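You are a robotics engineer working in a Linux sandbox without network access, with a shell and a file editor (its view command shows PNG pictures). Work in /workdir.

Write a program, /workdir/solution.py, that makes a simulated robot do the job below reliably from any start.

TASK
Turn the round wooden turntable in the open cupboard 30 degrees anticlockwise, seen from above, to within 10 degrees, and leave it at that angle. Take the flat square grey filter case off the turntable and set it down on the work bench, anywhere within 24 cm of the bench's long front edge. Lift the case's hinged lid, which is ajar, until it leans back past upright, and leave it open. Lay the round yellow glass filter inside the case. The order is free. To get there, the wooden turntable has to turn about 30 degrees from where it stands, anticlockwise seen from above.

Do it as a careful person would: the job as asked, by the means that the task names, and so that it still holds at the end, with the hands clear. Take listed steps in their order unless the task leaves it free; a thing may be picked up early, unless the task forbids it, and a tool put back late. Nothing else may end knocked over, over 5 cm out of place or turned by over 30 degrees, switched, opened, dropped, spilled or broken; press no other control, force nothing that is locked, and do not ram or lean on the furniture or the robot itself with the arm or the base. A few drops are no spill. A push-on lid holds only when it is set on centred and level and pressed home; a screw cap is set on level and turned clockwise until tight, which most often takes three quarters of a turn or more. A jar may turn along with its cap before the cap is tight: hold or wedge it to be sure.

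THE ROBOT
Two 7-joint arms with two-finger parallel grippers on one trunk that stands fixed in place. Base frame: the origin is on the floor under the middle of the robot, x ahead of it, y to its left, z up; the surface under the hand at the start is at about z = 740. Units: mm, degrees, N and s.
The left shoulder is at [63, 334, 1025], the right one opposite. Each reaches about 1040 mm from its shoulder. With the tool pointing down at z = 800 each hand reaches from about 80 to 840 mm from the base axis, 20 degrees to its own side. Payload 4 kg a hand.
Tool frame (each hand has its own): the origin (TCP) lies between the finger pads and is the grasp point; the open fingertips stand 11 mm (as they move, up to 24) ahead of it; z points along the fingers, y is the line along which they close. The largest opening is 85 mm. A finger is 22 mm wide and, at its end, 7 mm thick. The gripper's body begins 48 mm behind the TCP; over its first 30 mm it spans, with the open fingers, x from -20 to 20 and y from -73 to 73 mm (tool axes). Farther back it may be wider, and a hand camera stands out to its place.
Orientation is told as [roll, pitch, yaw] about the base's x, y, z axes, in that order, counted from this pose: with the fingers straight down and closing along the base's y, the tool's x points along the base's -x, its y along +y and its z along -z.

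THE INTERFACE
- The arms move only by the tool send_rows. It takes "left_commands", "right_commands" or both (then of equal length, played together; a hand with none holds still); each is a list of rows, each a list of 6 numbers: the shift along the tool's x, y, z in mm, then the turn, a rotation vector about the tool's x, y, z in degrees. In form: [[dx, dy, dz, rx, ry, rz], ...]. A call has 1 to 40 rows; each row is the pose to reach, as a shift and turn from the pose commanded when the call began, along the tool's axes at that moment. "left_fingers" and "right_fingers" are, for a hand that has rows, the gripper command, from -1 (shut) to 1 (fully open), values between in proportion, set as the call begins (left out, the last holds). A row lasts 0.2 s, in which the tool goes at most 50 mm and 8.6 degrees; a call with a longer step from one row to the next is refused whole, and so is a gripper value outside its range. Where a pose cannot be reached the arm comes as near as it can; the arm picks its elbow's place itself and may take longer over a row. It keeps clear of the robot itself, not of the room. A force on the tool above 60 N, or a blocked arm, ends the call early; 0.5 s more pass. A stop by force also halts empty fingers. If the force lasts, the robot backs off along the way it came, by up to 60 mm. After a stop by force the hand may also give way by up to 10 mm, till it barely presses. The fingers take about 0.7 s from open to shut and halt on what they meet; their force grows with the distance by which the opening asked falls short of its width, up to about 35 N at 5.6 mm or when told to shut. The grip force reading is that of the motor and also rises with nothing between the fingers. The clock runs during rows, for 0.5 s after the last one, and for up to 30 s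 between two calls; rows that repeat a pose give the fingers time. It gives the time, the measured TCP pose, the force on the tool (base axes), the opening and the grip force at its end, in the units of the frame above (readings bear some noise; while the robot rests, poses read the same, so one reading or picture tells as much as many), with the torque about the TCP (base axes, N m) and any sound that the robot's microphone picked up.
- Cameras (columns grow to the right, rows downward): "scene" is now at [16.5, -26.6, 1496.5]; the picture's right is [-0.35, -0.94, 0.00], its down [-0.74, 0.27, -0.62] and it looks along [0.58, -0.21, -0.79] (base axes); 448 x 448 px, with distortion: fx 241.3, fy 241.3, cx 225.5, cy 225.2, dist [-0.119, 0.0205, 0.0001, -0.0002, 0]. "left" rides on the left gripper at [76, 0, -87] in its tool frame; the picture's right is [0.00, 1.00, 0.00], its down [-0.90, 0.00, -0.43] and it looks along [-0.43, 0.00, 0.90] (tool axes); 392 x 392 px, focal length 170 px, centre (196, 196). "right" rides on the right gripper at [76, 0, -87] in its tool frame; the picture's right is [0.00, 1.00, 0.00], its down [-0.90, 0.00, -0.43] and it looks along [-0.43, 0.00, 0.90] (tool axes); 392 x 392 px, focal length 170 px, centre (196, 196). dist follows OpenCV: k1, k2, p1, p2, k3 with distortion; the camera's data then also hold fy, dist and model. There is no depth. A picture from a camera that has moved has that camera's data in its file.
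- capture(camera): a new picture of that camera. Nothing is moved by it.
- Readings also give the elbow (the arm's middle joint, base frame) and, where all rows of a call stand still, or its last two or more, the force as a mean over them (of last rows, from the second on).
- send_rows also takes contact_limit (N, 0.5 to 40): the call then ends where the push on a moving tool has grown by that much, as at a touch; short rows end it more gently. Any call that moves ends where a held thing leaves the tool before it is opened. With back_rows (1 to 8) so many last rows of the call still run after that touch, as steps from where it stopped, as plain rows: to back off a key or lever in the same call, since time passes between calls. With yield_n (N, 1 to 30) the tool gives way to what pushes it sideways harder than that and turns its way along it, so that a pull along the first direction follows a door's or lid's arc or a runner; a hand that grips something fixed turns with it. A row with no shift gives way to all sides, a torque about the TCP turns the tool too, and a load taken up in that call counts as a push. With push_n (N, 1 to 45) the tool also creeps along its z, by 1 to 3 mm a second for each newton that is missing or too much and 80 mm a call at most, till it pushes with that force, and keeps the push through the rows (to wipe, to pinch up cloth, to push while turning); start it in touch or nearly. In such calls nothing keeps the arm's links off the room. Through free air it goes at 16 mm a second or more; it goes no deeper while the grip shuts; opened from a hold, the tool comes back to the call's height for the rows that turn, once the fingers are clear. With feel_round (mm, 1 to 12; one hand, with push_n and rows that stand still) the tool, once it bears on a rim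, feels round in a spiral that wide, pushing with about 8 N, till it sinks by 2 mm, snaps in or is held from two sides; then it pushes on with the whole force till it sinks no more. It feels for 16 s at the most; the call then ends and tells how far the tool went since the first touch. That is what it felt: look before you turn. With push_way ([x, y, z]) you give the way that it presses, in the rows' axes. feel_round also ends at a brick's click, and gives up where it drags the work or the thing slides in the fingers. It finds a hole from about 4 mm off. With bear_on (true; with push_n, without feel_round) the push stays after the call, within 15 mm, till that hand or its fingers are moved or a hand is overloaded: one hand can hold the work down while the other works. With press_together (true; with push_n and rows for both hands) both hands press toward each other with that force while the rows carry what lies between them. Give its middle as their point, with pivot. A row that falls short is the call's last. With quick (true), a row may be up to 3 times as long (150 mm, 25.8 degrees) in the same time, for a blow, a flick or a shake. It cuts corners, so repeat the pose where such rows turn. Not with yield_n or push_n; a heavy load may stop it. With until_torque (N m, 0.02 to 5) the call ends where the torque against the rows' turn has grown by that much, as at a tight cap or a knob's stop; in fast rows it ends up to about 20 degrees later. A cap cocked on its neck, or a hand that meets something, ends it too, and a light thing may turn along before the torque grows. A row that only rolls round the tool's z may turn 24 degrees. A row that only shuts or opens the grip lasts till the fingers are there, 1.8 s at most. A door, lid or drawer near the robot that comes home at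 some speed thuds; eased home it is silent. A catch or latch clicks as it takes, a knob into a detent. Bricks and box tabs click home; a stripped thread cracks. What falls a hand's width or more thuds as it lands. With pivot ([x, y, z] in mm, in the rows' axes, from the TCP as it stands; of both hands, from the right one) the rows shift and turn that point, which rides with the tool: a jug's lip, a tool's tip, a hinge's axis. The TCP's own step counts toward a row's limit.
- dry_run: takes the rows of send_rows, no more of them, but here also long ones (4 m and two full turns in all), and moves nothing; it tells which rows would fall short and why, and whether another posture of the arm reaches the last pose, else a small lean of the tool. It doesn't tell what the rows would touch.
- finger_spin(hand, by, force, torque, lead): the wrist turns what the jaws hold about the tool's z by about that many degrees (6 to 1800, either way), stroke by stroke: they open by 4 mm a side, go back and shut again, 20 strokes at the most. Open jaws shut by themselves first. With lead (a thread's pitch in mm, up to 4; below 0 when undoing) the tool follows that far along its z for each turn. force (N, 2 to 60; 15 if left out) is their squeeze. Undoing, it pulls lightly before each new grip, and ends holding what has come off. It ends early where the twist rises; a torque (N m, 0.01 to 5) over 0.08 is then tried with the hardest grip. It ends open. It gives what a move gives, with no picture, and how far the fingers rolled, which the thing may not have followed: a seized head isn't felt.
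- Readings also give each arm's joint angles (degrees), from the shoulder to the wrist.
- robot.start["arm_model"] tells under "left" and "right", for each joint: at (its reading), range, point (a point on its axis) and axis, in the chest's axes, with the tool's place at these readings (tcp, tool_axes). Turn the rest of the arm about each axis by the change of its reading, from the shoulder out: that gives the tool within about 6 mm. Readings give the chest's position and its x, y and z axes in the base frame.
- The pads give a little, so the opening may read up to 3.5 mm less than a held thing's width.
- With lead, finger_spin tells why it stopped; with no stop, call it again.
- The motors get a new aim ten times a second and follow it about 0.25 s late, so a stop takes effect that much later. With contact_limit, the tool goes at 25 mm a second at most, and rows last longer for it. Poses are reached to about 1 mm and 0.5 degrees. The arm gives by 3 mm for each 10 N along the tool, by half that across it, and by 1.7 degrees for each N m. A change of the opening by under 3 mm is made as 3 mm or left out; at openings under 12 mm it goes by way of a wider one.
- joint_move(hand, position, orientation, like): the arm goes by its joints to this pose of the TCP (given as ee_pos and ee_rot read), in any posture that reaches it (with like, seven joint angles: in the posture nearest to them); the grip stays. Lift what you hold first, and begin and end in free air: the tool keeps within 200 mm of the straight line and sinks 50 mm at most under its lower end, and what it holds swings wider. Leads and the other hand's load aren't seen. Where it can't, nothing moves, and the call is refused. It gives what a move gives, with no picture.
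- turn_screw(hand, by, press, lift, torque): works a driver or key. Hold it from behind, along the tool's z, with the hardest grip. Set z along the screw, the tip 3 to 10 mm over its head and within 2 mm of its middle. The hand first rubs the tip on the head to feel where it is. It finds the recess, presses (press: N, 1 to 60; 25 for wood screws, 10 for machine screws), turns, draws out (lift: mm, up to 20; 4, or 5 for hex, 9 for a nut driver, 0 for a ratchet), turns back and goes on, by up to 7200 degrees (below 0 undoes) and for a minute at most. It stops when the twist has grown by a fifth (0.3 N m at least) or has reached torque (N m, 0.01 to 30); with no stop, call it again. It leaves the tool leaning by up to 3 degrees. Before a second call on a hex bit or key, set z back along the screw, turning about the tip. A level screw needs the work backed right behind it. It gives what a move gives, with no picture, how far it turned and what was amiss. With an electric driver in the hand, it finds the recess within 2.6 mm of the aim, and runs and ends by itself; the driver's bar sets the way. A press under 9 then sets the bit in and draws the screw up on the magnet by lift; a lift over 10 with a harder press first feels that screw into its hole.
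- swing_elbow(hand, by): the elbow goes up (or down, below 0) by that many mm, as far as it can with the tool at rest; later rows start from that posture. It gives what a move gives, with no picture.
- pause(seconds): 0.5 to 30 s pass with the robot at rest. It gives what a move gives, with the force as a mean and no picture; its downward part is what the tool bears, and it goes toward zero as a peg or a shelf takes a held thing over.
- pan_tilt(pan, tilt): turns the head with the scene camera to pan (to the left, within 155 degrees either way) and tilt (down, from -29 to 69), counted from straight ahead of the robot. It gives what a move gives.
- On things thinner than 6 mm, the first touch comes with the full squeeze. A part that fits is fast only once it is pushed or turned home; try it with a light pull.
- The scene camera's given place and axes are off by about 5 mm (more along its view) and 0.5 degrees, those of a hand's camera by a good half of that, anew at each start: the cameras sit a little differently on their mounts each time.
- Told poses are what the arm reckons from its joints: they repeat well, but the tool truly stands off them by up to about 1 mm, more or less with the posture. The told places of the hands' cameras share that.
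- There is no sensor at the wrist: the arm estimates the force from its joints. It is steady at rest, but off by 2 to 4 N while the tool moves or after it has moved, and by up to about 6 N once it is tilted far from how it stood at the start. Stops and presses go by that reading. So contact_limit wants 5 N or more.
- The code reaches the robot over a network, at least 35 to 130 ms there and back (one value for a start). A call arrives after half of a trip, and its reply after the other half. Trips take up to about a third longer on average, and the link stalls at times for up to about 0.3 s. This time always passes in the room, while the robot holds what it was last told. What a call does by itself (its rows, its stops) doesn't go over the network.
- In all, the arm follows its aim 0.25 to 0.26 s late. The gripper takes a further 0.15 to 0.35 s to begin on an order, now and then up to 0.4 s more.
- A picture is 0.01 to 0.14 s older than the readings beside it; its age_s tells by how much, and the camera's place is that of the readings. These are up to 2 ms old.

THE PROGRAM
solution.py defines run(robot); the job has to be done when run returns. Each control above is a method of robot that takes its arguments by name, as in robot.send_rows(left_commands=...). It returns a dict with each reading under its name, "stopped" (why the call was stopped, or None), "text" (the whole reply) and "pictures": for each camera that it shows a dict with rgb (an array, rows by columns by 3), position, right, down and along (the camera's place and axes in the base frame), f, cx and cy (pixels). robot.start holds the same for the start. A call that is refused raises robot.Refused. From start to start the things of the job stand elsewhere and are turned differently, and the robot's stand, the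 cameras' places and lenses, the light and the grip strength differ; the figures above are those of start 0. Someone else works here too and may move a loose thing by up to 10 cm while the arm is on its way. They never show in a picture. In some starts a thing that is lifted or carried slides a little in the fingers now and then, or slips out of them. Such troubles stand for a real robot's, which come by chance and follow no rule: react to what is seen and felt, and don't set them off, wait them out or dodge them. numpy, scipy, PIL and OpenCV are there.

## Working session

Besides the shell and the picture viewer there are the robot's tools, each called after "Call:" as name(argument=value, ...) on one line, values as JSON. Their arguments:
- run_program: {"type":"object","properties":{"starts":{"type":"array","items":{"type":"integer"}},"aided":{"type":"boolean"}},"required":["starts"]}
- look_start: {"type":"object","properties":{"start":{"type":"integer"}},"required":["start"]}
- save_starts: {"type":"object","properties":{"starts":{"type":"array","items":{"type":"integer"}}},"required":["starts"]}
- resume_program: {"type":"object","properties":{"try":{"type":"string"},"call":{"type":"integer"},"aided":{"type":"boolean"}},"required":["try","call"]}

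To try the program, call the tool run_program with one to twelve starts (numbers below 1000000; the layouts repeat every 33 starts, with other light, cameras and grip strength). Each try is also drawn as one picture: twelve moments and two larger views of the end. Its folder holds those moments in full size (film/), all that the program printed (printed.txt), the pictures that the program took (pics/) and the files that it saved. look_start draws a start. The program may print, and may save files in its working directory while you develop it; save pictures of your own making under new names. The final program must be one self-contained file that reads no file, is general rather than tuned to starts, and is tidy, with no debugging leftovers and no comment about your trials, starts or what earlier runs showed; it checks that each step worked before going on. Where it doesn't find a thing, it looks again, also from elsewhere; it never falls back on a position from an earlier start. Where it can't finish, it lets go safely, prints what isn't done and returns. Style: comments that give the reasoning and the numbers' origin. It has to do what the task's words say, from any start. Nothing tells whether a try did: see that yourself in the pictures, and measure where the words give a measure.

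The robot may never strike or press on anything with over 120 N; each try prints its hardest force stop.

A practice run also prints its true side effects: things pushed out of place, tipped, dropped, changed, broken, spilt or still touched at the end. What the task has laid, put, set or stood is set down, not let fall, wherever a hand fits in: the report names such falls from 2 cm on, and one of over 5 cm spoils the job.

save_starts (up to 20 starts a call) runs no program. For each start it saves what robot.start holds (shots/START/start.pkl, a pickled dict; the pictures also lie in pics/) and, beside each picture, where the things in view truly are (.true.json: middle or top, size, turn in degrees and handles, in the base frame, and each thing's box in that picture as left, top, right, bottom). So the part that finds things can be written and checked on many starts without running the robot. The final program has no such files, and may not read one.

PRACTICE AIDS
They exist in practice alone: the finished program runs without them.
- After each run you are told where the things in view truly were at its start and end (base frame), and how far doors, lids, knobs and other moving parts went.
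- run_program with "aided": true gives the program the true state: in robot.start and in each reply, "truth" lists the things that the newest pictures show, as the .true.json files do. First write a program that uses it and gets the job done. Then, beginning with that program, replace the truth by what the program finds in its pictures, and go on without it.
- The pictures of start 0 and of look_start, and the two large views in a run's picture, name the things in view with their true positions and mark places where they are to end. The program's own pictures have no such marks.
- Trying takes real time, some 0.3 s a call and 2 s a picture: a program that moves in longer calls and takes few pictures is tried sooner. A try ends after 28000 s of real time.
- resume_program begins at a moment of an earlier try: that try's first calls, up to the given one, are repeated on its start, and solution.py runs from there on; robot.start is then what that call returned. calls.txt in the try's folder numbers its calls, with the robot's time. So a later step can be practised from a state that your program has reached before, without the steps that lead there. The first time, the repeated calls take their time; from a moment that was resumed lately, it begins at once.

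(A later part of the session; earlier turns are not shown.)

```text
truly, at the end (base frame, mm): wooden turntable middle [911.0, -186.0, 973.0], turned to 32.4 degrees (shut 0.0, open 360.0); grey filter case middle [359.0, -265.0, 747.0], turned 179.0 degrees; bench front strip top [315.0, 0.0, 740.0], turned -90.0 degrees; grey filter case lid middle [358.0, -338.0, 798.0], turned to 117.6 degrees (shut 0.0, open 125.0); yellow filter middle [359.0, -267.0, 747.0], turned -44.0 degrees; grey filter case top [359.0, -266.0, 743.0], turned 179.0 degrees; ultra-wide lens front cap middle [480.0, -70.0, 799.0], turned -115.0 degrees; ultra-wide lens focus ring middle [480.0, -70.0, 787.0], turned to 0.0 degrees (shut 0.0, open 120.0); ultra-wide lens middle [480.0, -70.0, 771.0], turned -115.0 degrees; ultra-wide lens aperture ring middle [480.0, -70.0, 760.0], turned to 0.0 degrees (shut 0.0, open 51.0); right cupboard door middle [646.0, -455.0, 990.0], turned to 128.0 degrees (shut 0.0, open 128.0); wide-angle lens front cap middle [482.0, 68.0, 841.0], turned -70.0 degrees; reportage lens front cap middle [572.0, 0.0, 829.0], turned -82.0 degrees; wide-angle lens focus ring middle [482.0, 68.0, 804.0], turned to 0.0 degrees (shut 0.0, open 120.0); reportage lens focus ring middle [572.0, 0.0, 799.0], turned to 0.0 degrees (shut 0.0, open 120.0); wide-angle lens middle [482.0, 68.0, 792.0], turned -70.0 degrees
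truly, parts that move: wooden turntable turns from 0 (shut) to 360 (open) degrees: -0 at the start, -12.7 to 32.4 on the way, 32.4 at the end; grey filter case lid turns from 0 (shut) to 125 (open) degrees: 24.6 at the start, 15.7 to 118 on the way, 117.6 at the end; cupboard wing latch turns from 0 (shut) to 90 (open) degrees: 90 at the start, 90 to 90 on the way, 90 at the end; wide-angle lens focus ring turns from 0 (shut) to 120 (open) degrees: 0 at the start, 0 to 0 on the way, 0 at the end; right cupboard door turns from 0 (shut) to 128 (open) degrees: 128 at the start, 128 to 128 on the way, 128 at the end; telephoto lens aperture ring turns from 0 (shut) to 51 (open) degrees: 0 at the start, 0 to 0 on the way, 0 at the end; portrait lens focus ring turns from 0 (shut) to 120 (open) degrees: 0 at the start, 0 to 0 on the way, 0 at the end; telephoto lens focus ring turns from 0 (shut) to 120 (open) degrees: 0 at the start, 0 to 0 on the way, 0 at the end
setting the case on the bench: stopped in row 21 (right hand): the held thing left the tool; the commanded pose is now the measured one
Done: turntable at 30 degrees, lid at 121 degrees.

start 287: the program ran to its end; ended at 274 s after 106 calls; force stops 0; side effects: none; picture: runs/059_start287/film.png
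truly, at the start (base frame, mm): wooden turntable middle [910.0, -190.0, 973.0], turned to -0.0 degrees (shut 0.0, open 360.0); grey filter case middle [848.0, -123.0, 990.0], turned -4.0 degrees; bench front strip top [315.0, 0.0, 740.0], turned -90.0 degrees; grey filter case lid middle [848.0, -118.0, 1020.0], turned to 24.6 degrees (shut 0.0, open 125.0); yellow filter middle [221.0, 22.0, 743.0], turned 168.0 degrees; grey filter case top [848.0, -122.0, 986.0], turned -4.0 degrees; wide-angle lens front cap middle [482.0, 68.0, 841.0], turned -70.0 degrees; wide-angle lens focus ring middle [482.0, 68.0, 804.0], turned to 0.0 degrees (shut 0.0, open 120.0); cupboard wing latch middle [540.0, -545.0, 1172.0], turned to 90.0 degrees (shut 0.0, open 90.0); wide-angle lens middle [482.0, 68.0, 792.0], turned -70.0 degrees; reportage lens front cap middle [572.0, 0.0, 829.0], turned -82.0 degrees; ultra-wide lens front cap middle [480.0, -70.0, 799.0], turned -115.0 degrees
truly, at the end (base frame, mm): wooden turntable middle [910.0, -190.0, 973.0], turned to 29.3 degrees (shut 0.0, open 360.0); grey filter case middle [334.0, -528.0, 747.0], turned -120.0 degrees; bench front strip top [315.0, 0.0, 740.0], turned -90.0 degrees; grey filter case lid middle [398.0, -565.0, 797.0], turned to 118.7 degrees (shut 0.0, open 125.0); yellow filter middle [335.0, -528.0, 747.0], turned 179.0 degrees; grey filter case top [335.0, -528.0, 743.0], turned -120.0 degrees; ultra-wide lens front cap middle [480.0, -70.0, 799.0], turned -115.0 degrees; ultra-wide lens focus ring middle [480.0, -70.0, 787.0], turned to 0.0 degrees (shut 0.0, open 120.0); ultra-wide lens middle [480.0, -70.0, 771.0], turned -115.0 degrees; ultra-wide lens aperture ring middle [480.0, -70.0, 760.0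], turned to 0.0 degrees (shut 0.0, open 51.0); right cupboard door middle [646.0, -455.0, 990.0], turned to 128.0 degrees (shut 0.0, open 128.0); wide-angle lens front cap middle [482.0, 68.0, 841.0], turned -70.0 degrees; reportage lens front cap middle [572.0, 0.0, 829.0], turned -82.0 degrees; wide-angle lens focus ring middle [482.0, 68.0, 804.0], turned to 0.0 degrees (shut 0.0, open 120.0); reportage lens focus ring middle [572.0, 0.0, 799.0], turned to 0.0 degrees (shut 0.0, open 120.0); wide-angle lens middle [482.0, 68.0, 792.0], turned -70.0 degrees
truly, parts that move: wooden turntable turns from 0 (shut) to 360 (open) degrees: -0 at the start, -0 to 29.3 on the way, 29.3 at the end; grey filter case lid turns from 0 (shut) to 125 (open) degrees: 24.6 at the start, 23.9 to 118.7 on the way, 118.7 at the end; wide-angle lens focus ring turns from 0 (shut) to 120 (open) degrees: 0 at the start, 0 to 0 on the way, 0 at the end; cupboard wing latch turns from 0 (shut) to 90 (open) degrees: 90 at the start, 90 to 90 on the way, 90 at the end; right cupboard door turns from 0 (shut) to 128 (open) degrees: 128 at the start, 128 to 128 on the way, 128 at the end; telephoto lens aperture ring turns from 0 (shut) to 51 (open) degrees: 0 at the start, 0 to 0 on the way, 0 at the end; portrait lens focus ring turns from 0 (shut) to 120 (open) degrees: 0 at the start, 0 to 0 on the way, 0 at the end; telephoto lens focus ring turns from 0 (shut) to 120 (open) degrees: 0 at the start, 0 to 0 on the way, 0 at the end
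Done: turntable at 29 degrees, lid at 119 degrees.

start 295: the program ran to its end; ended at 211 s after 99 calls; force stops 0; side effects: none; picture: runs/059_start295/film.png
truly, at the start (base frame, mm): wooden turntable middle [960.0, -190.0, 973.0], turned to -0.0 degrees (shut 0.0, open 360.0); grey filter case middle [896.0, -121.0, 990.0], turned -85.0 degrees; bench front strip top [365.0, 0.0, 740.0], turned -90.0 degrees; grey filter case lid middle [901.0, -121.0, 1020.0], turned to 24.6 degrees (shut 0.0, open 125.0); yellow filter middle [405.0, 62.0, 743.0], turned -3.0 degrees; grey filter case top [897.0, -121.0, 986.0], turned -85.0 degrees; wide-angle lens front cap middle [532.0, 68.0, 841.0], turned -70.0 degrees; wide-angle lens focus ring middle [532.0, 68.0, 804.0], turned to 0.0 degrees (shut 0.0, open 120.0); wide-angle lens middle [532.0, 68.0, 792.0], turned -70.0 degrees
truly, at the end (base frame, mm): wooden turntable middle [960.0, -190.0, 973.0], turned to 29.3 degrees (shut 0.0, open 360.0); grey filter case middle [395.0, -258.0, 747.0], turned -165.0 degrees; bench front strip top [365.0, 0.0, 740.0], turned -90.0 degrees; grey filter case lid middle [413.0, -329.0, 798.0], turned to 118.0 degrees (shut 0.0, open 125.0); yellow filter middle [396.0, -260.0, 747.0], turned -3.0 degrees; grey filter case top [395.0, -259.0, 743.0], turned -165.0 degrees; ultra-wide lens front cap middle [530.0, -70.0, 799.0], turned -115.0 degrees; ultra-wide lens focus ring middle [530.0, -70.0, 787.0], turned to 0.0 degrees (shut 0.0, open 120.0); ultra-wide lens middle [530.0, -70.0, 771.0], turned -115.0 degrees; ultra-wide lens aperture ring middle [530.0, -70.0, 760.0], turned to 0.0 degrees (shut 0.0, open 51.0); right cupboard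 door middle [696.0, -455.0, 990.0], turned to 128.0 degrees (shut 0.0, open 128.0); wide-angle lens front cap middle [532.0, 68.0, 841.0], turned -70.0 degrees; reportage lens front cap middle [622.0, 0.0, 829.0], turned -82.0 degrees; wide-angle lens focus ring middle [532.0, 68.0, 804.0], turned to 0.0 degrees (shut 0.0, open 120.0); reportage lens focus ring middle [622.0, 0.0, 799.0], turned to 0.0 degrees (shut 0.0, open 120.0); wide-angle lens middle [532.0, 68.0, 792.0], turned -70.0 degrees
truly, parts that move: wooden turntable turns from 0 (shut) to 360 (open) degrees: -0 at the start, -0 to 29.3 on the way, 29.3 at the end; grey filter case lid turns from 0 (shut) to 125 (open) degrees: 24.6 at the start, 23.5 to 118.2 on the way, 118 at the end; wide-angle lens focus ring turns from 0 (shut) to 120 (open) degrees: 0 at the start, 0 to 0 on the way, 0 at the end; right cupboard door turns from 0 (shut) to 128 (open) degrees: 128 at the start, 128 to 128 on the way, 128 at the end; cupboard wing latch turns from 0 (shut) to 90 (open) degrees: 90 at the start, 90 to 90 on the way, 90 at the end; ultra-wide lens focus ring turns from 0 (shut) to 120 (open) degrees: 0 at the start, 0 to 0 on the way, 0 at the end; left cupboard door turns from 0 (shut) to 125 (open) degrees: 0 at the start, 0 to 0 on the way, 0 at the end; macro lens aperture ring turns from 0 (shut) to 60 (open) degrees: 0 at the start, 0 to 0 on the way, 0 at the end
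Done: turntable at 29 degrees, lid at 118 degrees.

start 296: the program ran to its end; ended at 232 s after 99 calls; force stops 0; side effects: none; picture: runs/059_start296/film.png
truly, at the start (base frame, mm): wooden turntable middle [910.0, -190.0, 973.0], turned to -0.0 degrees (shut 0.0, open 360.0); grey filter case middle [844.0, -119.0, 990.0], turned -56.0 degrees; bench front strip top [315.0, 0.0, 740.0], turned -90.0 degrees; grey filter case lid middle [848.0, -116.0, 1020.0], turned to 24.6 degrees (shut 0.0, open 125.0); yellow filter middle [360.0, 64.0, 743.0], turned 110.0 degrees; grey filter case top [845.0, -118.0, 986.0], turned -56.0 degrees; wide-angle lens front cap middle [482.0, 68.0, 841.0], turned -70.0 degrees; cupboard wing latch middle [540.0, -545.0, 1172.0], turned to 90.0 degrees (shut 0.0, open 90.0); wide-angle lens focus ring middle [482.0, 68.0, 804.0], turned to 0.0 degrees (shut 0.0, open 120.0); wide-angle lens middle [482.0, 68.0, 792.0], turned -70.0 degrees; reportage lens front cap middle [572.0, 0.0, 829.0], turned -82.0 degrees
truly, at the end (base frame, mm): wooden turntable middle [910.0, -190.0, 973.0], turned to 29.1 degrees (shut 0.0, open 360.0); grey filter case middle [341.0, -142.0, 747.0], turned -60.0 degrees; bench front strip top [315.0, 0.0, 740.0], turned -90.0 degrees; grey filter case lid middle [404.0, -106.0, 797.0], turned to 118.6 degrees (shut 0.0, open 125.0); yellow filter middle [341.0, -142.0, 747.0], turned 19.0 degrees; grey filter case top [341.0, -142.0, 743.0], turned -60.0 degrees; ultra-wide lens front cap middle [480.0, -70.0, 799.0], turned -115.0 degrees; ultra-wide lens focus ring middle [480.0, -70.0, 787.0], turned to 0.0 degrees (shut 0.0, open 120.0); ultra-wide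 lens middle [480.0, -70.0, 771.0], turned -115.0 degrees; right cupboard door middle [646.0, -455.0, 990.0], turned to 128.0 degrees (shut 0.0, open 128.0); wide-angle lens front cap middle [482.0, 68.0, 841.0], turned -70.0 degrees; reportage lens front cap middle [572.0, 0.0, 829.0], turned -82.0 degrees; wide-angle lens focus ring middle [482.0, 68.0, 804.0], turned to 0.0 degrees (shut 0.0, open 120.0); reportage lens focus ring middle [572.0, 0.0, 799.0], turned to 0.0 degrees (shut 0.0, open 120.0); wide-angle lens middle [482.0, 68.0, 792.0], turned -70.0 degrees; reportage lens middle [572.0, 0.0, 786.0], turned -82.0 degrees
truly, parts that move: wooden turntable turns from 0 (shut) to 360 (open) degrees: -0 at the start, -0 to 29.1 on the way, 29.1 at the end; grey filter case lid turns from 0 (shut) to 125 (open) degrees: 24.6 at the start, 22.5 to 118.6 on the way, 118.6 at the end; cupboard wing latch turns from 0 (shut) to 90 (open) degrees: 90 at the start, 90 to 90 on the way, 90 at the end; wide-angle lens focus ring turns from 0 (shut) to 120 (open) degrees: 0 at the start, 0 to 0 on the way, 0 at the end; right cupboard door turns from 0 (shut) to 128 (open) degrees: 128 at the start, 128 to 128 on the way, 128 at the end; portrait lens focus ring turns from 0 (shut) to 120 (open) degrees: 0 at the start, 0 to 0 on the way, 0 at the end; telephoto lens aperture ring turns from 0 (shut) to 51 (open) degrees: 0 at the start, 0 to 0 on the way, 0 at the end; left cupboard door turns from 0 (shut) to 125 (open) degrees: 0 at the start, 0 to 0 on the way, 0 at the end
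Done: turntable at 29 degrees, lid at 118 degrees.

start 264: the program ran to its end; ended at 201 s after 91 calls; force stops 0; side effects: none; picture: runs/059_start264/film.png
truly, at the start (base frame, mm): wooden turntable middle [910.0, -190.0, 973.0], turned to -0.0 degrees (shut 0.0, open 360.0); grey filter case middle [834.0, -85.0, 990.0], turned -135.0 degrees; bench front strip top [315.0, 0.0, 740.0], turned -90.0 degrees; grey filter case lid middle [838.0, -88.0, 1020.0], turned to 24.6 degrees (shut 0.0, open 125.0); yellow filter middle [250.0, 65.0, 743.0], turned 54.0 degrees; grey filter case top [835.0, -85.0, 986.0], turned -135.0 degrees; wide-angle lens front cap middle [482.0, 68.0, 841.0], turned -70.0 degrees; cupboard wing latch middle [540.0, -545.0, 1172.0], turned to 90.0 degrees (shut 0.0, open 90.0); wide-angle lens focus ring middle [482.0, 68.0, 804.0], turned to 0.0 degrees (shut 0.0, open 120.0); wide-angle lens middle [482.0, 68.0, 792.0], turned -70.0 degrees
truly, at the end (base frame, mm): wooden turntable middle [910.0, -190.0, 973.0], turned to 29.6 degrees (shut 0.0, open 360.0); grey filter case middle [355.0, -256.0, 747.0], turned 180.0 degrees; bench front strip top [315.0, 0.0, 740.0], turned -90.0 degrees; grey filter case lid middle [355.0, -329.0, 798.0], turned to 118.1 degrees (shut 0.0, open 125.0); yellow filter middle [356.0, -255.0, 747.0], turned 54.0 degrees; grey filter case top [355.0, -257.0, 743.0], turned 180.0 degrees; ultra-wide lens front cap middle [480.0, -70.0, 799.0], turned -115.0 degrees; ultra-wide lens focus ring middle [480.0, -70.0, 787.0], turned to 0.0 degrees (shut 0.0, open 120.0); ultra-wide lens middle [480.0, -70.0, 771.0], turned -115.0 degrees; ultra-wide lens aperture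 ring middle [480.0, -70.0, 760.0], turned to 0.0 degrees (shut 0.0, open 51.0); right cupboard door middle [646.0, -455.0, 990.0], turned to 128.0 degrees (shut 0.0, open 128.0); cupboard wing latch middle [540.0, -545.0, 1172.0], turned to 90.0 degrees (shut 0.0, open 90.0); wide-angle lens front cap middle [482.0, 68.0, 841.0], turned -70.0 degrees; reportage lens front cap middle [572.0, 0.0, 829.0], turned -82.0 degrees; wide-angle lens focus ring middle [482.0, 68.0, 804.0], turned to 0.0 degrees (shut 0.0, open 120.0); reportage lens focus ring middle [572.0, 0.0, 799.0], turned to 0.0 degrees (shut 0.0, open 120.0)
truly, parts that move: wooden turntable turns from 0 (shut) to 360 (open) degrees: -0 at the start, -0 to 29.6 on the way, 29.6 at the end; grey filter case lid turns from 0 (shut) to 125 (open) degrees: 24.6 at the start, 24.2 to 118.2 on the way, 118.1 at the end; cupboard wing latch turns from 0 (shut) to 90 (open) degrees: 90 at the start, 90 to 90 on the way, 90 at the end; wide-angle lens focus ring turns from 0 (shut) to 120 (open) degrees: 0 at the start, 0 to 0 on the way, 0 at the end; right cupboard door turns from 0 (shut) to 128 (open) degrees: 128 at the start, 128 to 128 on the way, 128 at the end; telephoto lens aperture ring turns from 0 (shut) to 51 (open) degrees: 0 at the start, 0 to 0 on the way, 0 at the end; telephoto lens focus ring turns from 0 (shut) to 120 (open) degrees: 0 at the start, 0 to 0 on the way, 0 at the end; portrait lens focus ring turns from 0 (shut) to 120 (open) degrees: 0 at the start, 0 to 0 on the way, 0 at the end
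Done: turntable at 30 degrees, lid at 120 degrees.

start 265: the program ran to its end; ended at 214 s after 97 calls; force stops 0; side effects: none; picture: runs/059_start265/film.png
truly, at the start (base frame, mm): wooden turntable middle [960.0, -240.0, 973.0], turned to -0.0 degrees (shut 0.0, open 360.0); grey filter case middle [884.0, -135.0, 990.0], turned -135.0 degrees; bench front strip top [365.0, -50.0, 740.0], turned -90.0 degrees; grey filter case lid middle [888.0, -138.0, 1020.0], turned to 24.6 degrees (shut 0.0, open 125.0); yellow filter middle [300.0, 59.0, 743.0], turned -58.0 degrees; grey filter case top [885.0, -135.0, 986.0], turned -135.0 degrees; wide-angle lens front cap middle [532.0, 18.0, 841.0], turned -70.0 degrees
truly, at the end (base frame, mm): wooden turntable middle [960.0, -240.0, 973.0], turned to 29.5 degrees (shut 0.0, open 360.0); grey filter case middle [406.0, -257.0, 747.0], turned -180.0 degrees; bench front strip top [365.0, -50.0, 740.0], turned -90.0 degrees; grey filter case lid middle [406.0, -330.0, 798.0], turned to 117.8 degrees (shut 0.0, open 125.0); yellow filter middle [407.0, -260.0, 747.0], turned -57.0 degrees; grey filter case top [406.0, -258.0, 743.0], turned -180.0 degrees; ultra-wide lens front cap middle [530.0, -120.0, 799.0], turned -115.0 degrees; ultra-wide lens focus ring middle [530.0, -120.0, 787.0], turned to 0.0 degrees (shut 0.0, open 120.0); ultra-wide lens middle [530.0, -120.0, 771.0], turned -115.0 degrees; ultra-wide lens aperture ring middle [530.0, -120.0, 760.0], turned to 0.0 degrees (shut 0.0, open 51.0); wide-angle lens front cap middle [532.0, 18.0, 841.0], turned -70.0 degrees; reportage lens front cap middle [622.0, -50.0, 829.0], turned -82.0 degrees; wide-angle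 lens focus ring middle [532.0, 18.0, 804.0], turned to 0.0 degrees (shut 0.0, open 120.0); wide-angle lens middle [532.0, 18.0, 792.0], turned -70.0 degrees; reportage lens focus ring middle [622.0, -50.0, 799.0], turned to 0.0 degrees (shut 0.0, open 120.0); reportage lens middle [622.0, -50.0, 786.0], turned -82.0 degrees
truly, parts that move: wooden turntable turns from 0 (shut) to 360 (open) degrees: -0 at the start, -0 to 29.5 on the way, 29.5 at the end; grey filter case lid turns from 0 (shut) to 125 (open) degrees: 24.6 at the start, 24 to 117.8 on the way, 117.8 at the end; cupboard wing latch turns from 0 (shut) to 90 (open) degrees: 90 at the start, 90 to 90 on the way, 90 at the end; right cupboard door turns from 0 (shut) to 128 (open) degrees: 128 at the start, 128 to 128 on the way, 128 at the end; ultra-wide lens focus ring turns from 0 (shut) to 120 (open) degrees: 0 at the start, 0 to 0 on the way, 0 at the end; telephoto lens aperture ring turns from 0 (shut) to 51 (open) degrees: 0 at the start, 0 to 0 on the way, 0 at the end; reportage lens focus ring turns from 0 (shut) to 120 (open) degrees: 0 at the start, 0 to 0 on the way, 0 at the end; macro lens aperture ring turns from 0 (shut) to 60 (open) degrees: 0 at the start, 0 to 0 on the way, 0 at the end
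Done: turntable at 29 degrees, lid at 123 degrees.

start 271: the program ran to its end; ended at 227 s after 103 calls; force stops 0; side effects: none; picture: runs/059_start271/film.png
truly, at the start (base frame, mm): wooden turntable middle [910.0, -240.0, 973.0], turned to -0.0 degrees (shut 0.0, open 360.0); grey filter case middle [834.0, -135.0, 990.0], turned -135.0 degrees; bench front strip top [315.0, -50.0, 740.0], turned -90.0 degrees; grey filter case lid middle [838.0, -138.0, 1020.0], turned to 24.6 degrees (shut 0.0, open 125.0); yellow filter middle [346.0, 39.0, 743.0], turned 44.0 degrees; grey filter case top [835.0, -135.0, 986.0], turned -135.0 degrees; cupboard wing latch middle [540.0, -595.0, 1172.0], turned to 90.0 degrees (shut 0.0, open 90.0); wide-angle lens front cap middle [482.0, 18.0, 841.0], turned -70.0 degrees; wide-angle lens focus ring middle [482.0, 18.0, 804.0], turned to 0.0 degrees (shut 0.0, open 120.0); right cupboard door middle [646.0, -505.0, 990.0], turned to 128.0 degrees (shut 0.0, open 128.0); wide-angle lens middle [482.0, 18.0, 792.0], turned -70.0 degrees; reportage lens front cap middle [572.0, -50.0, 829.0], turned -82.0 degrees
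truly, at the end (base frame, mm): wooden turntable middle [910.0, -240.0, 973.0], turned to 30.6 degrees (shut 0.0, open 360.0); grey filter case middle [357.0, -257.0, 747.0], turned -180.0 degrees; bench front strip top [315.0, -50.0, 740.0], turned -90.0 degrees; grey filter case lid middle [357.0, -330.0, 798.0], turned to 117.9 degrees (shut 0.0, open 125.0); yellow filter middle [357.0, -259.0, 747.0], turned 95.0 degrees; grey filter case top [357.0, -258.0, 743.0], turned -180.0 degrees; ultra-wide lens front cap middle [480.0, -120.0, 799.0], turned -115.0 degrees; ultra-wide lens focus ring middle [480.0, -120.0, 787.0], turned to 0.0 degrees (shut 0.0, open 120.0); ultra-wide lens middle [480.0, -120.0, 771.0], turned -115.0 degrees; ultra-wide lens aperture ring middle [480.0, -120.0, 760.0], turned to 0.0 degrees (shut 0.0, open 51.0); wide-angle lens front cap middle [482.0, 18.0, 841.0], turned -70.0 degrees; reportage lens front cap middle [572.0, -50.0, 829.0], turned -82.0 degrees; wide-angle lens focus ring middle [482.0, 18.0, 804.0], turned to 0.0 degrees (shut 0.0, open 120.0); wide-angle lens middle [482.0, 18.0, 792.0], turned -70.0 degrees; reportage lens focus ring middle [572.0, -50.0, 799.0], turned to 0.0 degrees (shut 0.0, open 120.0); reportage lens middle [572.0, -50.0, 786.0], turned -82.0 degrees
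truly, parts that move: wooden turntable turns from 0 (shut) to 360 (open) degrees: -0 at the start, -0 to 30.6 on the way, 30.6 at the end; grey filter case lid turns from 0 (shut) to 125 (open) degrees: 24.6 at the start, 24 to 118.3 on the way, 117.9 at the end; cupboard wing latch turns from 0 (shut) to 90 (open) degrees: 90 at the start, 90 to 90 on the way, 90 at the end; wide-angle lens focus ring turns from 0 (shut) to 120 (open) degrees: 0 at the start, 0 to 0 on the way, 0 at the end; right cupboard door turns from 0 (shut) to 128 (open) degrees: 128 at the start, 128 to 128 on the way, 128 at the end; left cupboard door turns from 0 (shut) to 125 (open) degrees: 0 at the start, 0 to 0 on the way, 0 at the end; macro lens aperture ring turns from 0 (shut) to 60 (open) degrees: 0 at the start, 0 to 0 on the way, 0 at the end; macro lens focus ring turns from 0 (shut) to 120 (open) degrees: 0 at the start, 0 to 0 on the way, 0 at the end
Done: turntable at 30 degrees, lid at 123 degrees.

start 284: the program ran to its end; ended at 245 s after 111 calls; force stops 0; side effects: none; picture: runs/059_start284/film.png
truly, at the start (base frame, mm): wooden turntable middle [910.0, -190.0, 973.0], turned to -0.0 degrees (shut 0.0, open 360.0); grey filter case middle [834.0, -85.0, 990.0], turned -135.0 degrees; bench front strip top [315.0, 0.0, 740.0], turned -90.0 degrees; grey filter case lid middle [838.0, -88.0, 1020.0], turned to 24.6 degrees (shut 0.0, open 125.0); yellow filter middle [373.0, 120.0, 743.0], turned 79.0 degrees; grey filter case top [835.0, -85.0, 986.0], turned -135.0 degrees; wide-angle lens front cap middle [482.0, 68.0, 841.0], turned -70.0 degrees; cupboard wing latch middle [540.0, -545.0, 1172.0], turned to 90.0 degrees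 (shut 0.0, open 90.0); wide-angle lens focus ring middle [482.0, 68.0, 804.0], turned to 0.0 degrees (shut 0.0, open 120.0); wide-angle lens middle [482.0, 68.0, 792.0], turned -70.0 degrees; reportage lens front cap middle [572.0, 0.0, 829.0], turned -82.0 degrees
truly, at the end (base frame, mm): wooden turntable middle [910.0, -190.0, 973.0], turned to 29.1 degrees (shut 0.0, open 360.0); grey filter case middle [356.0, -259.0, 747.0], turned 180.0 degrees; bench front strip top [315.0, 0.0, 740.0], turned -90.0 degrees; grey filter case lid middle [356.0, -333.0, 798.0], turned to 118.0 degrees (shut 0.0, open 125.0); yellow filter middle [357.0, -260.0, 747.0], turned 79.0 degrees; grey filter case top [356.0, -260.0, 743.0], turned 180.0 degrees; ultra-wide lens front cap middle [480.0, -70.0, 799.0], turned -115.0 degrees; ultra-wide lens focus ring middle [480.0, -70.0, 787.0], turned to 0.0 degrees (shut 0.0, open 120.0); ultra-wide lens middle [480.0, -70.0, 771.0], turned -115.0 degrees; ultra-wide lens aperture ring middle [480.0, -70.0, 760.0], turned to 0.0 degrees (shut 0.0, open 51.0); right cupboard door middle [646.0, -455.0, 990.0], turned to 128.0 degrees (shut 0.0, open 128.0); cupboard wing latch middle [540.0, -545.0, 1172.0], turned to 90.0 degrees (shut 0.0, open 90.0); wide-angle lens front cap middle [482.0, 68.0, 841.0], turned -70.0 degrees; reportage lens front cap middle [572.0, 0.0, 829.0], turned -82.0 degrees; wide-angle lens focus ring middle [482.0, 68.0, 804.0], turned to 0.0 degrees (shut 0.0, open 120.0); reportage lens focus ring middle [572.0, 0.0, 799.0], turned to 0.0 degrees (shut 0.0, open 120.0)
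truly, parts that move: wooden turntable turns from 0 (shut) to 360 (open) degrees: -0 at the start, -0 to 29.1 on the way, 29.1 at the end; grey filter case lid turns from 0 (shut) to 125 (open) degrees: 24.6 at the start, 24.1 to 118.1 on the way, 118 at the end; cupboard wing latch turns from 0 (shut) to 90 (open) degrees: 90 at the start, 90 to 90 on the way, 90 at the end; wide-angle lens focus ring turns from 0 (shut) to 120 (open) degrees: 0 at the start, 0 to 0 on the way, 0 at the end; right cupboard door turns from 0 (shut) to 128 (open) degrees: 128 at the start, 128 to 128 on the way, 128 at the end; telephoto lens aperture ring turns from 0 (shut) to 51 (open) degrees: 0 at the start, 0 to 0 on the way, 0 at the end; telephoto lens focus ring turns from 0 (shut) to 120 (open) degrees: 0 at the start, 0 to 0 on the way, 0 at the end; portrait lens focus ring turns from 0 (shut) to 120 (open) degrees: 0 at the start, 0 to 0 on the way, 0 at the end
laying the filter in the case: the filter is no longer where it was
Done: turntable at 29 degrees, lid at 121 degrees.

start 288: the program ran to its end; ended at 203 s after 98 calls; force stops 0; side effects: none; picture: runs/059_start288/film.png
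truly, at the start (base frame, mm): wooden turntable middle [960.0, -190.0, 973.0], turned to -0.0 degrees (shut 0.0, open 360.0); grey filter case middle [884.0, -85.0, 990.0], turned -135.0 degrees; bench front strip top [365.0, 0.0, 740.0], turned -90.0 degrees; grey filter case lid middle [888.0, -88.0, 1020.0], turned to 24.6 degrees (shut 0.0, open 125.0); yellow filter middle [347.0, 80.0, 743.0], turned 160.0 degrees; grey filter case top [885.0, -85.0, 986.0], turned -135.0 degrees; wide-angle lens front cap middle [532.0, 68.0, 841.0], turned -70.0 degrees; wide-angle lens focus ring middle [532.0, 68.0, 804.0], turned to 0.0 degrees (shut 0.0, open 120.0); cupboard wing latch middle [590.0, -545.0, 1172.0], turned to 90.0 degrees (shut 0.0, open 90.0)
truly, at the end (base frame, mm): wooden turntable middle [960.0, -190.0, 973.0], turned to 29.7 degrees (shut 0.0, open 360.0); grey filter case middle [406.0, -258.0, 747.0], turned 180.0 degrees; bench front strip top [365.0, 0.0, 740.0], turned -90.0 degrees; grey filter case lid middle [406.0, -331.0, 798.0], turned to 118.1 degrees (shut 0.0, open 125.0); yellow filter middle [406.0, -260.0, 747.0], turned 155.0 degrees; grey filter case top [406.0, -259.0, 743.0], turned 180.0 degrees; ultra-wide lens front cap middle [530.0, -70.0, 799.0], turned -115.0 degrees; ultra-wide lens focus ring middle [530.0, -70.0, 787.0], turned to 0.0 degrees (shut 0.0, open 120.0); ultra-wide lens middle [530.0, -70.0, 771.0], turned -115.0 degrees; ultra-wide lens aperture ring middle [530.0, -70.0, 760.0], turned to 0.0 degrees (shut 0.0, open 51.0); right cupboard door middle [696.0, -455.0, 990.0], turned to 128.0 degrees (shut 0.0, open 128.0); wide-angle lens front cap middle [532.0, 68.0, 841.0], turned -70.0 degrees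; reportage lens front cap middle [622.0, 0.0, 829.0], turned -82.0 degrees; wide-angle lens focus ring middle [532.0, 68.0, 804.0], turned to 0.0 degrees (shut 0.0, open 120.0); reportage lens focus ring middle [622.0, 0.0, 799.0], turned to 0.0 degrees (shut 0.0, open 120.0); wide-angle lens middle [532.0, 68.0, 792.0], turned -70.0 degrees
truly, parts that move: wooden turntable turns from 0 (shut) to 360 (open) degrees: -0 at the start, -0 to 29.7 on the way, 29.7 at the end; grey filter case lid turns from 0 (shut) to 125 (open) degrees: 24.6 at the start, 24 to 118.2 on the way, 118.1 at the end; wide-angle lens focus ring turns from 0 (shut) to 120 (open) degrees: 0 at the start, 0 to 0 on the way, 0 at the end; cupboard wing latch turns from 0 (shut) to 90 (open) degrees: 90 at the start, 90 to 90 on the way, 90 at the end; right cupboard door turns from 0 (shut) to 128 (open) degrees: 128 at the start, 128 to 128 on the way, 128 at the end; telephoto lens aperture ring turns from 0 (shut) to 51 (open) degrees: 0 at the start, 0 to 0 on the way, 0 at the end; ultra-wide lens focus ring turns from 0 (shut) to 120 (open) degrees: 0 at the start, 0 to 0 on the way, 0 at the end; telephoto lens focus ring turns from 0 (shut) to 120 (open) degrees: 0 at the start, 0 to 0 on the way, 0 at the end
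Done: turntable at 30 degrees, lid at 122 degrees.
```

View /workdir/runs/059_start280/film.png

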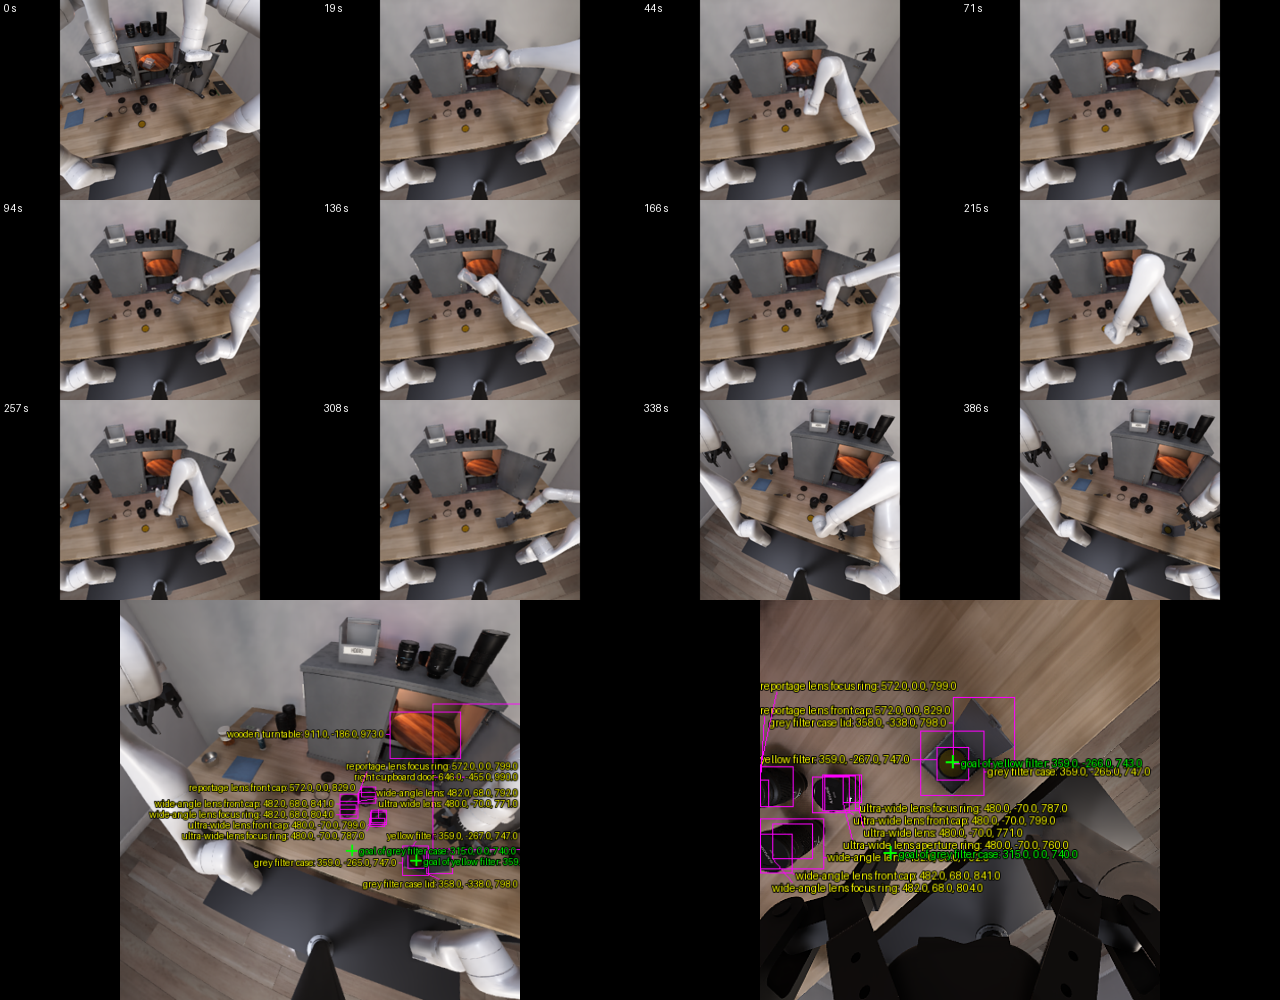

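View /workdir/runs/059_start279/film.png

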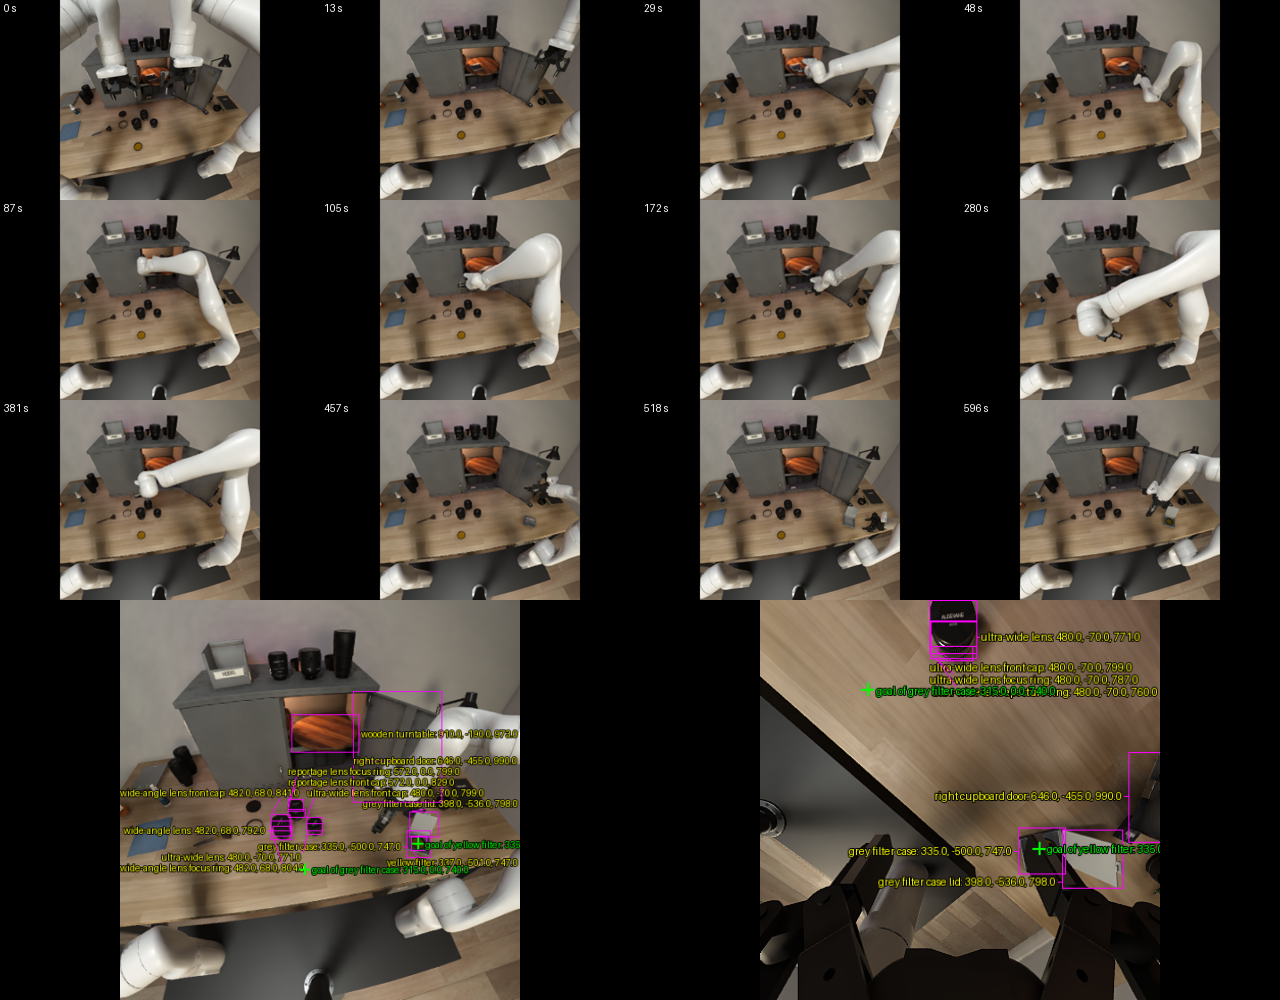

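```bash
cd /workdir && cat dev/src/[0-9]*.py | cmp - solution.py && echo same; cp solution.py dev/final_candidate_4.py; cp -r dev/src dev/src_059; for s in 279 280; do echo == $s; cat runs/059_start$s/printed.txt; ls runs/059_start$s; done; cut -c1-170 runs/059_start280/calls.txt | head -170
```

```text
same
== 279
setting the case on the bench: stopped in row 8 (right hand): the held thing left the tool; the commanded pose is now the measured one
Done: turntable at 29 degrees, lid at 117 degrees.
calls.txt
film
film.png
pics
printed.txt
solution.py
== 280
setting the case on the bench: stopped in row 21 (right hand): the held thing left the tool; the commanded pose is now the measured one
Done: turntable at 30 degrees, lid at 121 degrees.
calls.txt
film
film.png
pics
printed.txt
solution.py
1 6.9 s send_rows
2 10.3 s send_rows
3 10.4 s capture
4 11.8 s pan_tilt
5 11.9 s capture
6 15.7 s joint_move
7 19.0 s joint_move
8 22.2 s joint_move
9 22.3 s capture
10 27.7 s send_rows
11 30.4 s joint_move
12 33.1 s joint_move
13 36.7 s send_rows
14 39.1 s send_rows
15 40.7 s send_rows
16 42.9 s send_rows
17 44.5 s send_rows
18 46.3 s send_rows
19 49.7 s joint_move
20 49.8 s capture
21 65.9 s send_rows
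22 68.6 s joint_move
23 71.3 s joint_move
24 73.3 s send_rows
25 73.4 s capture
26 75.8 s send_rows
27 75.9 s capture
28 78.8 s send_rows
29 78.9 s capture
30 80.4 s send_rows
31 81.8 s send_rows
32 86.4 s send_rows
33 87.8 s send_rows
34 89.4 s send_rows
35 91.2 s send_rows
36 93.8 s joint_move
37 97.1 s joint_move
38 99.6 s joint_move
39 99.7 s capture
40 118.9 s joint_move
41 121.6 s joint_move
42 125.0 s joint_move
43 127.5 s joint_move
44 130.0 s joint_move
45 130.1 s capture
46 135.8 s send_rows
47 138.1 s joint_move
48 140.1 s joint_move
49 140.2 s capture
50 142.3 s send_rows
51 144.7 s send_rows
52 146.3 s send_rows
53 147.7 s send_rows
54 156.1 s send_rows
55 157.3 s send_rows
56 158.9 s send_rows
57 160.3 s send_rows
58 163.2 s joint_move
59 166.2 s joint_move
60 169.3 s joint_move
61 172.3 s joint_move
62 172.4 s capture
63 178.1 s joint_move
64 180.7 s joint_move
65 183.7 s joint_move
66 186.7 s joint_move
67 186.8 s capture
68 193.1 s send_rows
69 195.4 s joint_move
70 196.2 s send_rows
71 196.3 s capture
72 198.8 s send_rows
73 198.9 s capture
74 201.5 s send_rows
75 201.6 s capture
76 203.1 s send_rows
77 204.3 s send_rows
78 205.9 s send_rows
79 208.2 s send_rows
80 209.9 s send_rows
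81 211.5 s send_rows
82 213.2 s send_rows
83 215.4 s joint_move
84 215.5 s capture
85 221.1 s joint_move
86 224.1 s joint_move
87 226.1 s joint_move
88 226.2 s capture
89 228.0 s send_rows
90 231.3 s joint_move
91 234.9 s send_rows
92 237.5 s send_rows
93 239.7 s send_rows
94 241.7 s send_rows
95 243.2 s send_rows
96 244.7 s send_rows
97 246.8 s joint_move
98 248.8 s joint_move
99 251.5 s joint_move
100 251.6 s capture
101 253.4 s send_rows
102 256.6 s joint_move
103 260.4 s send_rows
104 263.0 s send_rows
105 265.2 s send_rows
106 267.4 s send_rows
107 269.1 s send_rows
108 270.6 s send_rows
109 273.1 s joint_move
110 274.4 s joint_move
111 277.6 s joint_move
112 277.6 s capture
113 280.5 s joint_move
114 282.9 s joint_move
115 284.0 s joint_move
116 284.1 s capture
117 289.7 s send_rows
118 292.6 s joint_move
119 295.4 s joint_move
120 295.5 s capture
121 299.6 s send_rows
122 299.7 s capture
123 301.3 s send_rows
124 307.5 s send_rows
125 308.7 s send_rows
126 310.5 s send_rows
127 312.1 s send_rows
128 314.0 s joint_move
129 316.6 s joint_move
130 319.2 s joint_move
131 321.9 s joint_move
132 325.1 s joint_move
133 325.2 s capture
134 329.1 s capture
135 333.1 s capture
136 334.3 s pan_tilt
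137 334.4 s capture
138 335.8 s pan_tilt
139 335.9 s capture
140 337.7 s pan_tilt
141 337.8 s capture
142 344.3 s joint_move
143 344.4 s capture
144 347.4 s joint_move
145 347.5 s capture
146 351.1 s send_rows
147 351.2 s capture
148 353.1 s send_rows
149 353.1 s capture
150 354.9 s send_rows
151 356.5 s send_rows
152 360.3 s send_rows
153 360.4 s capture
154 364.6 s send_rows
155 366.8 s send_rows
156 368.0 s send_rows
157 369.7 s send_rows
158 371.0 s send_rows
159 373.5 s joint_move
160 376.0 s joint_move
161 376.1 s capture
162 380.0 s capture
163 382.9 s joint_move
164 385.7 s joint_move
```

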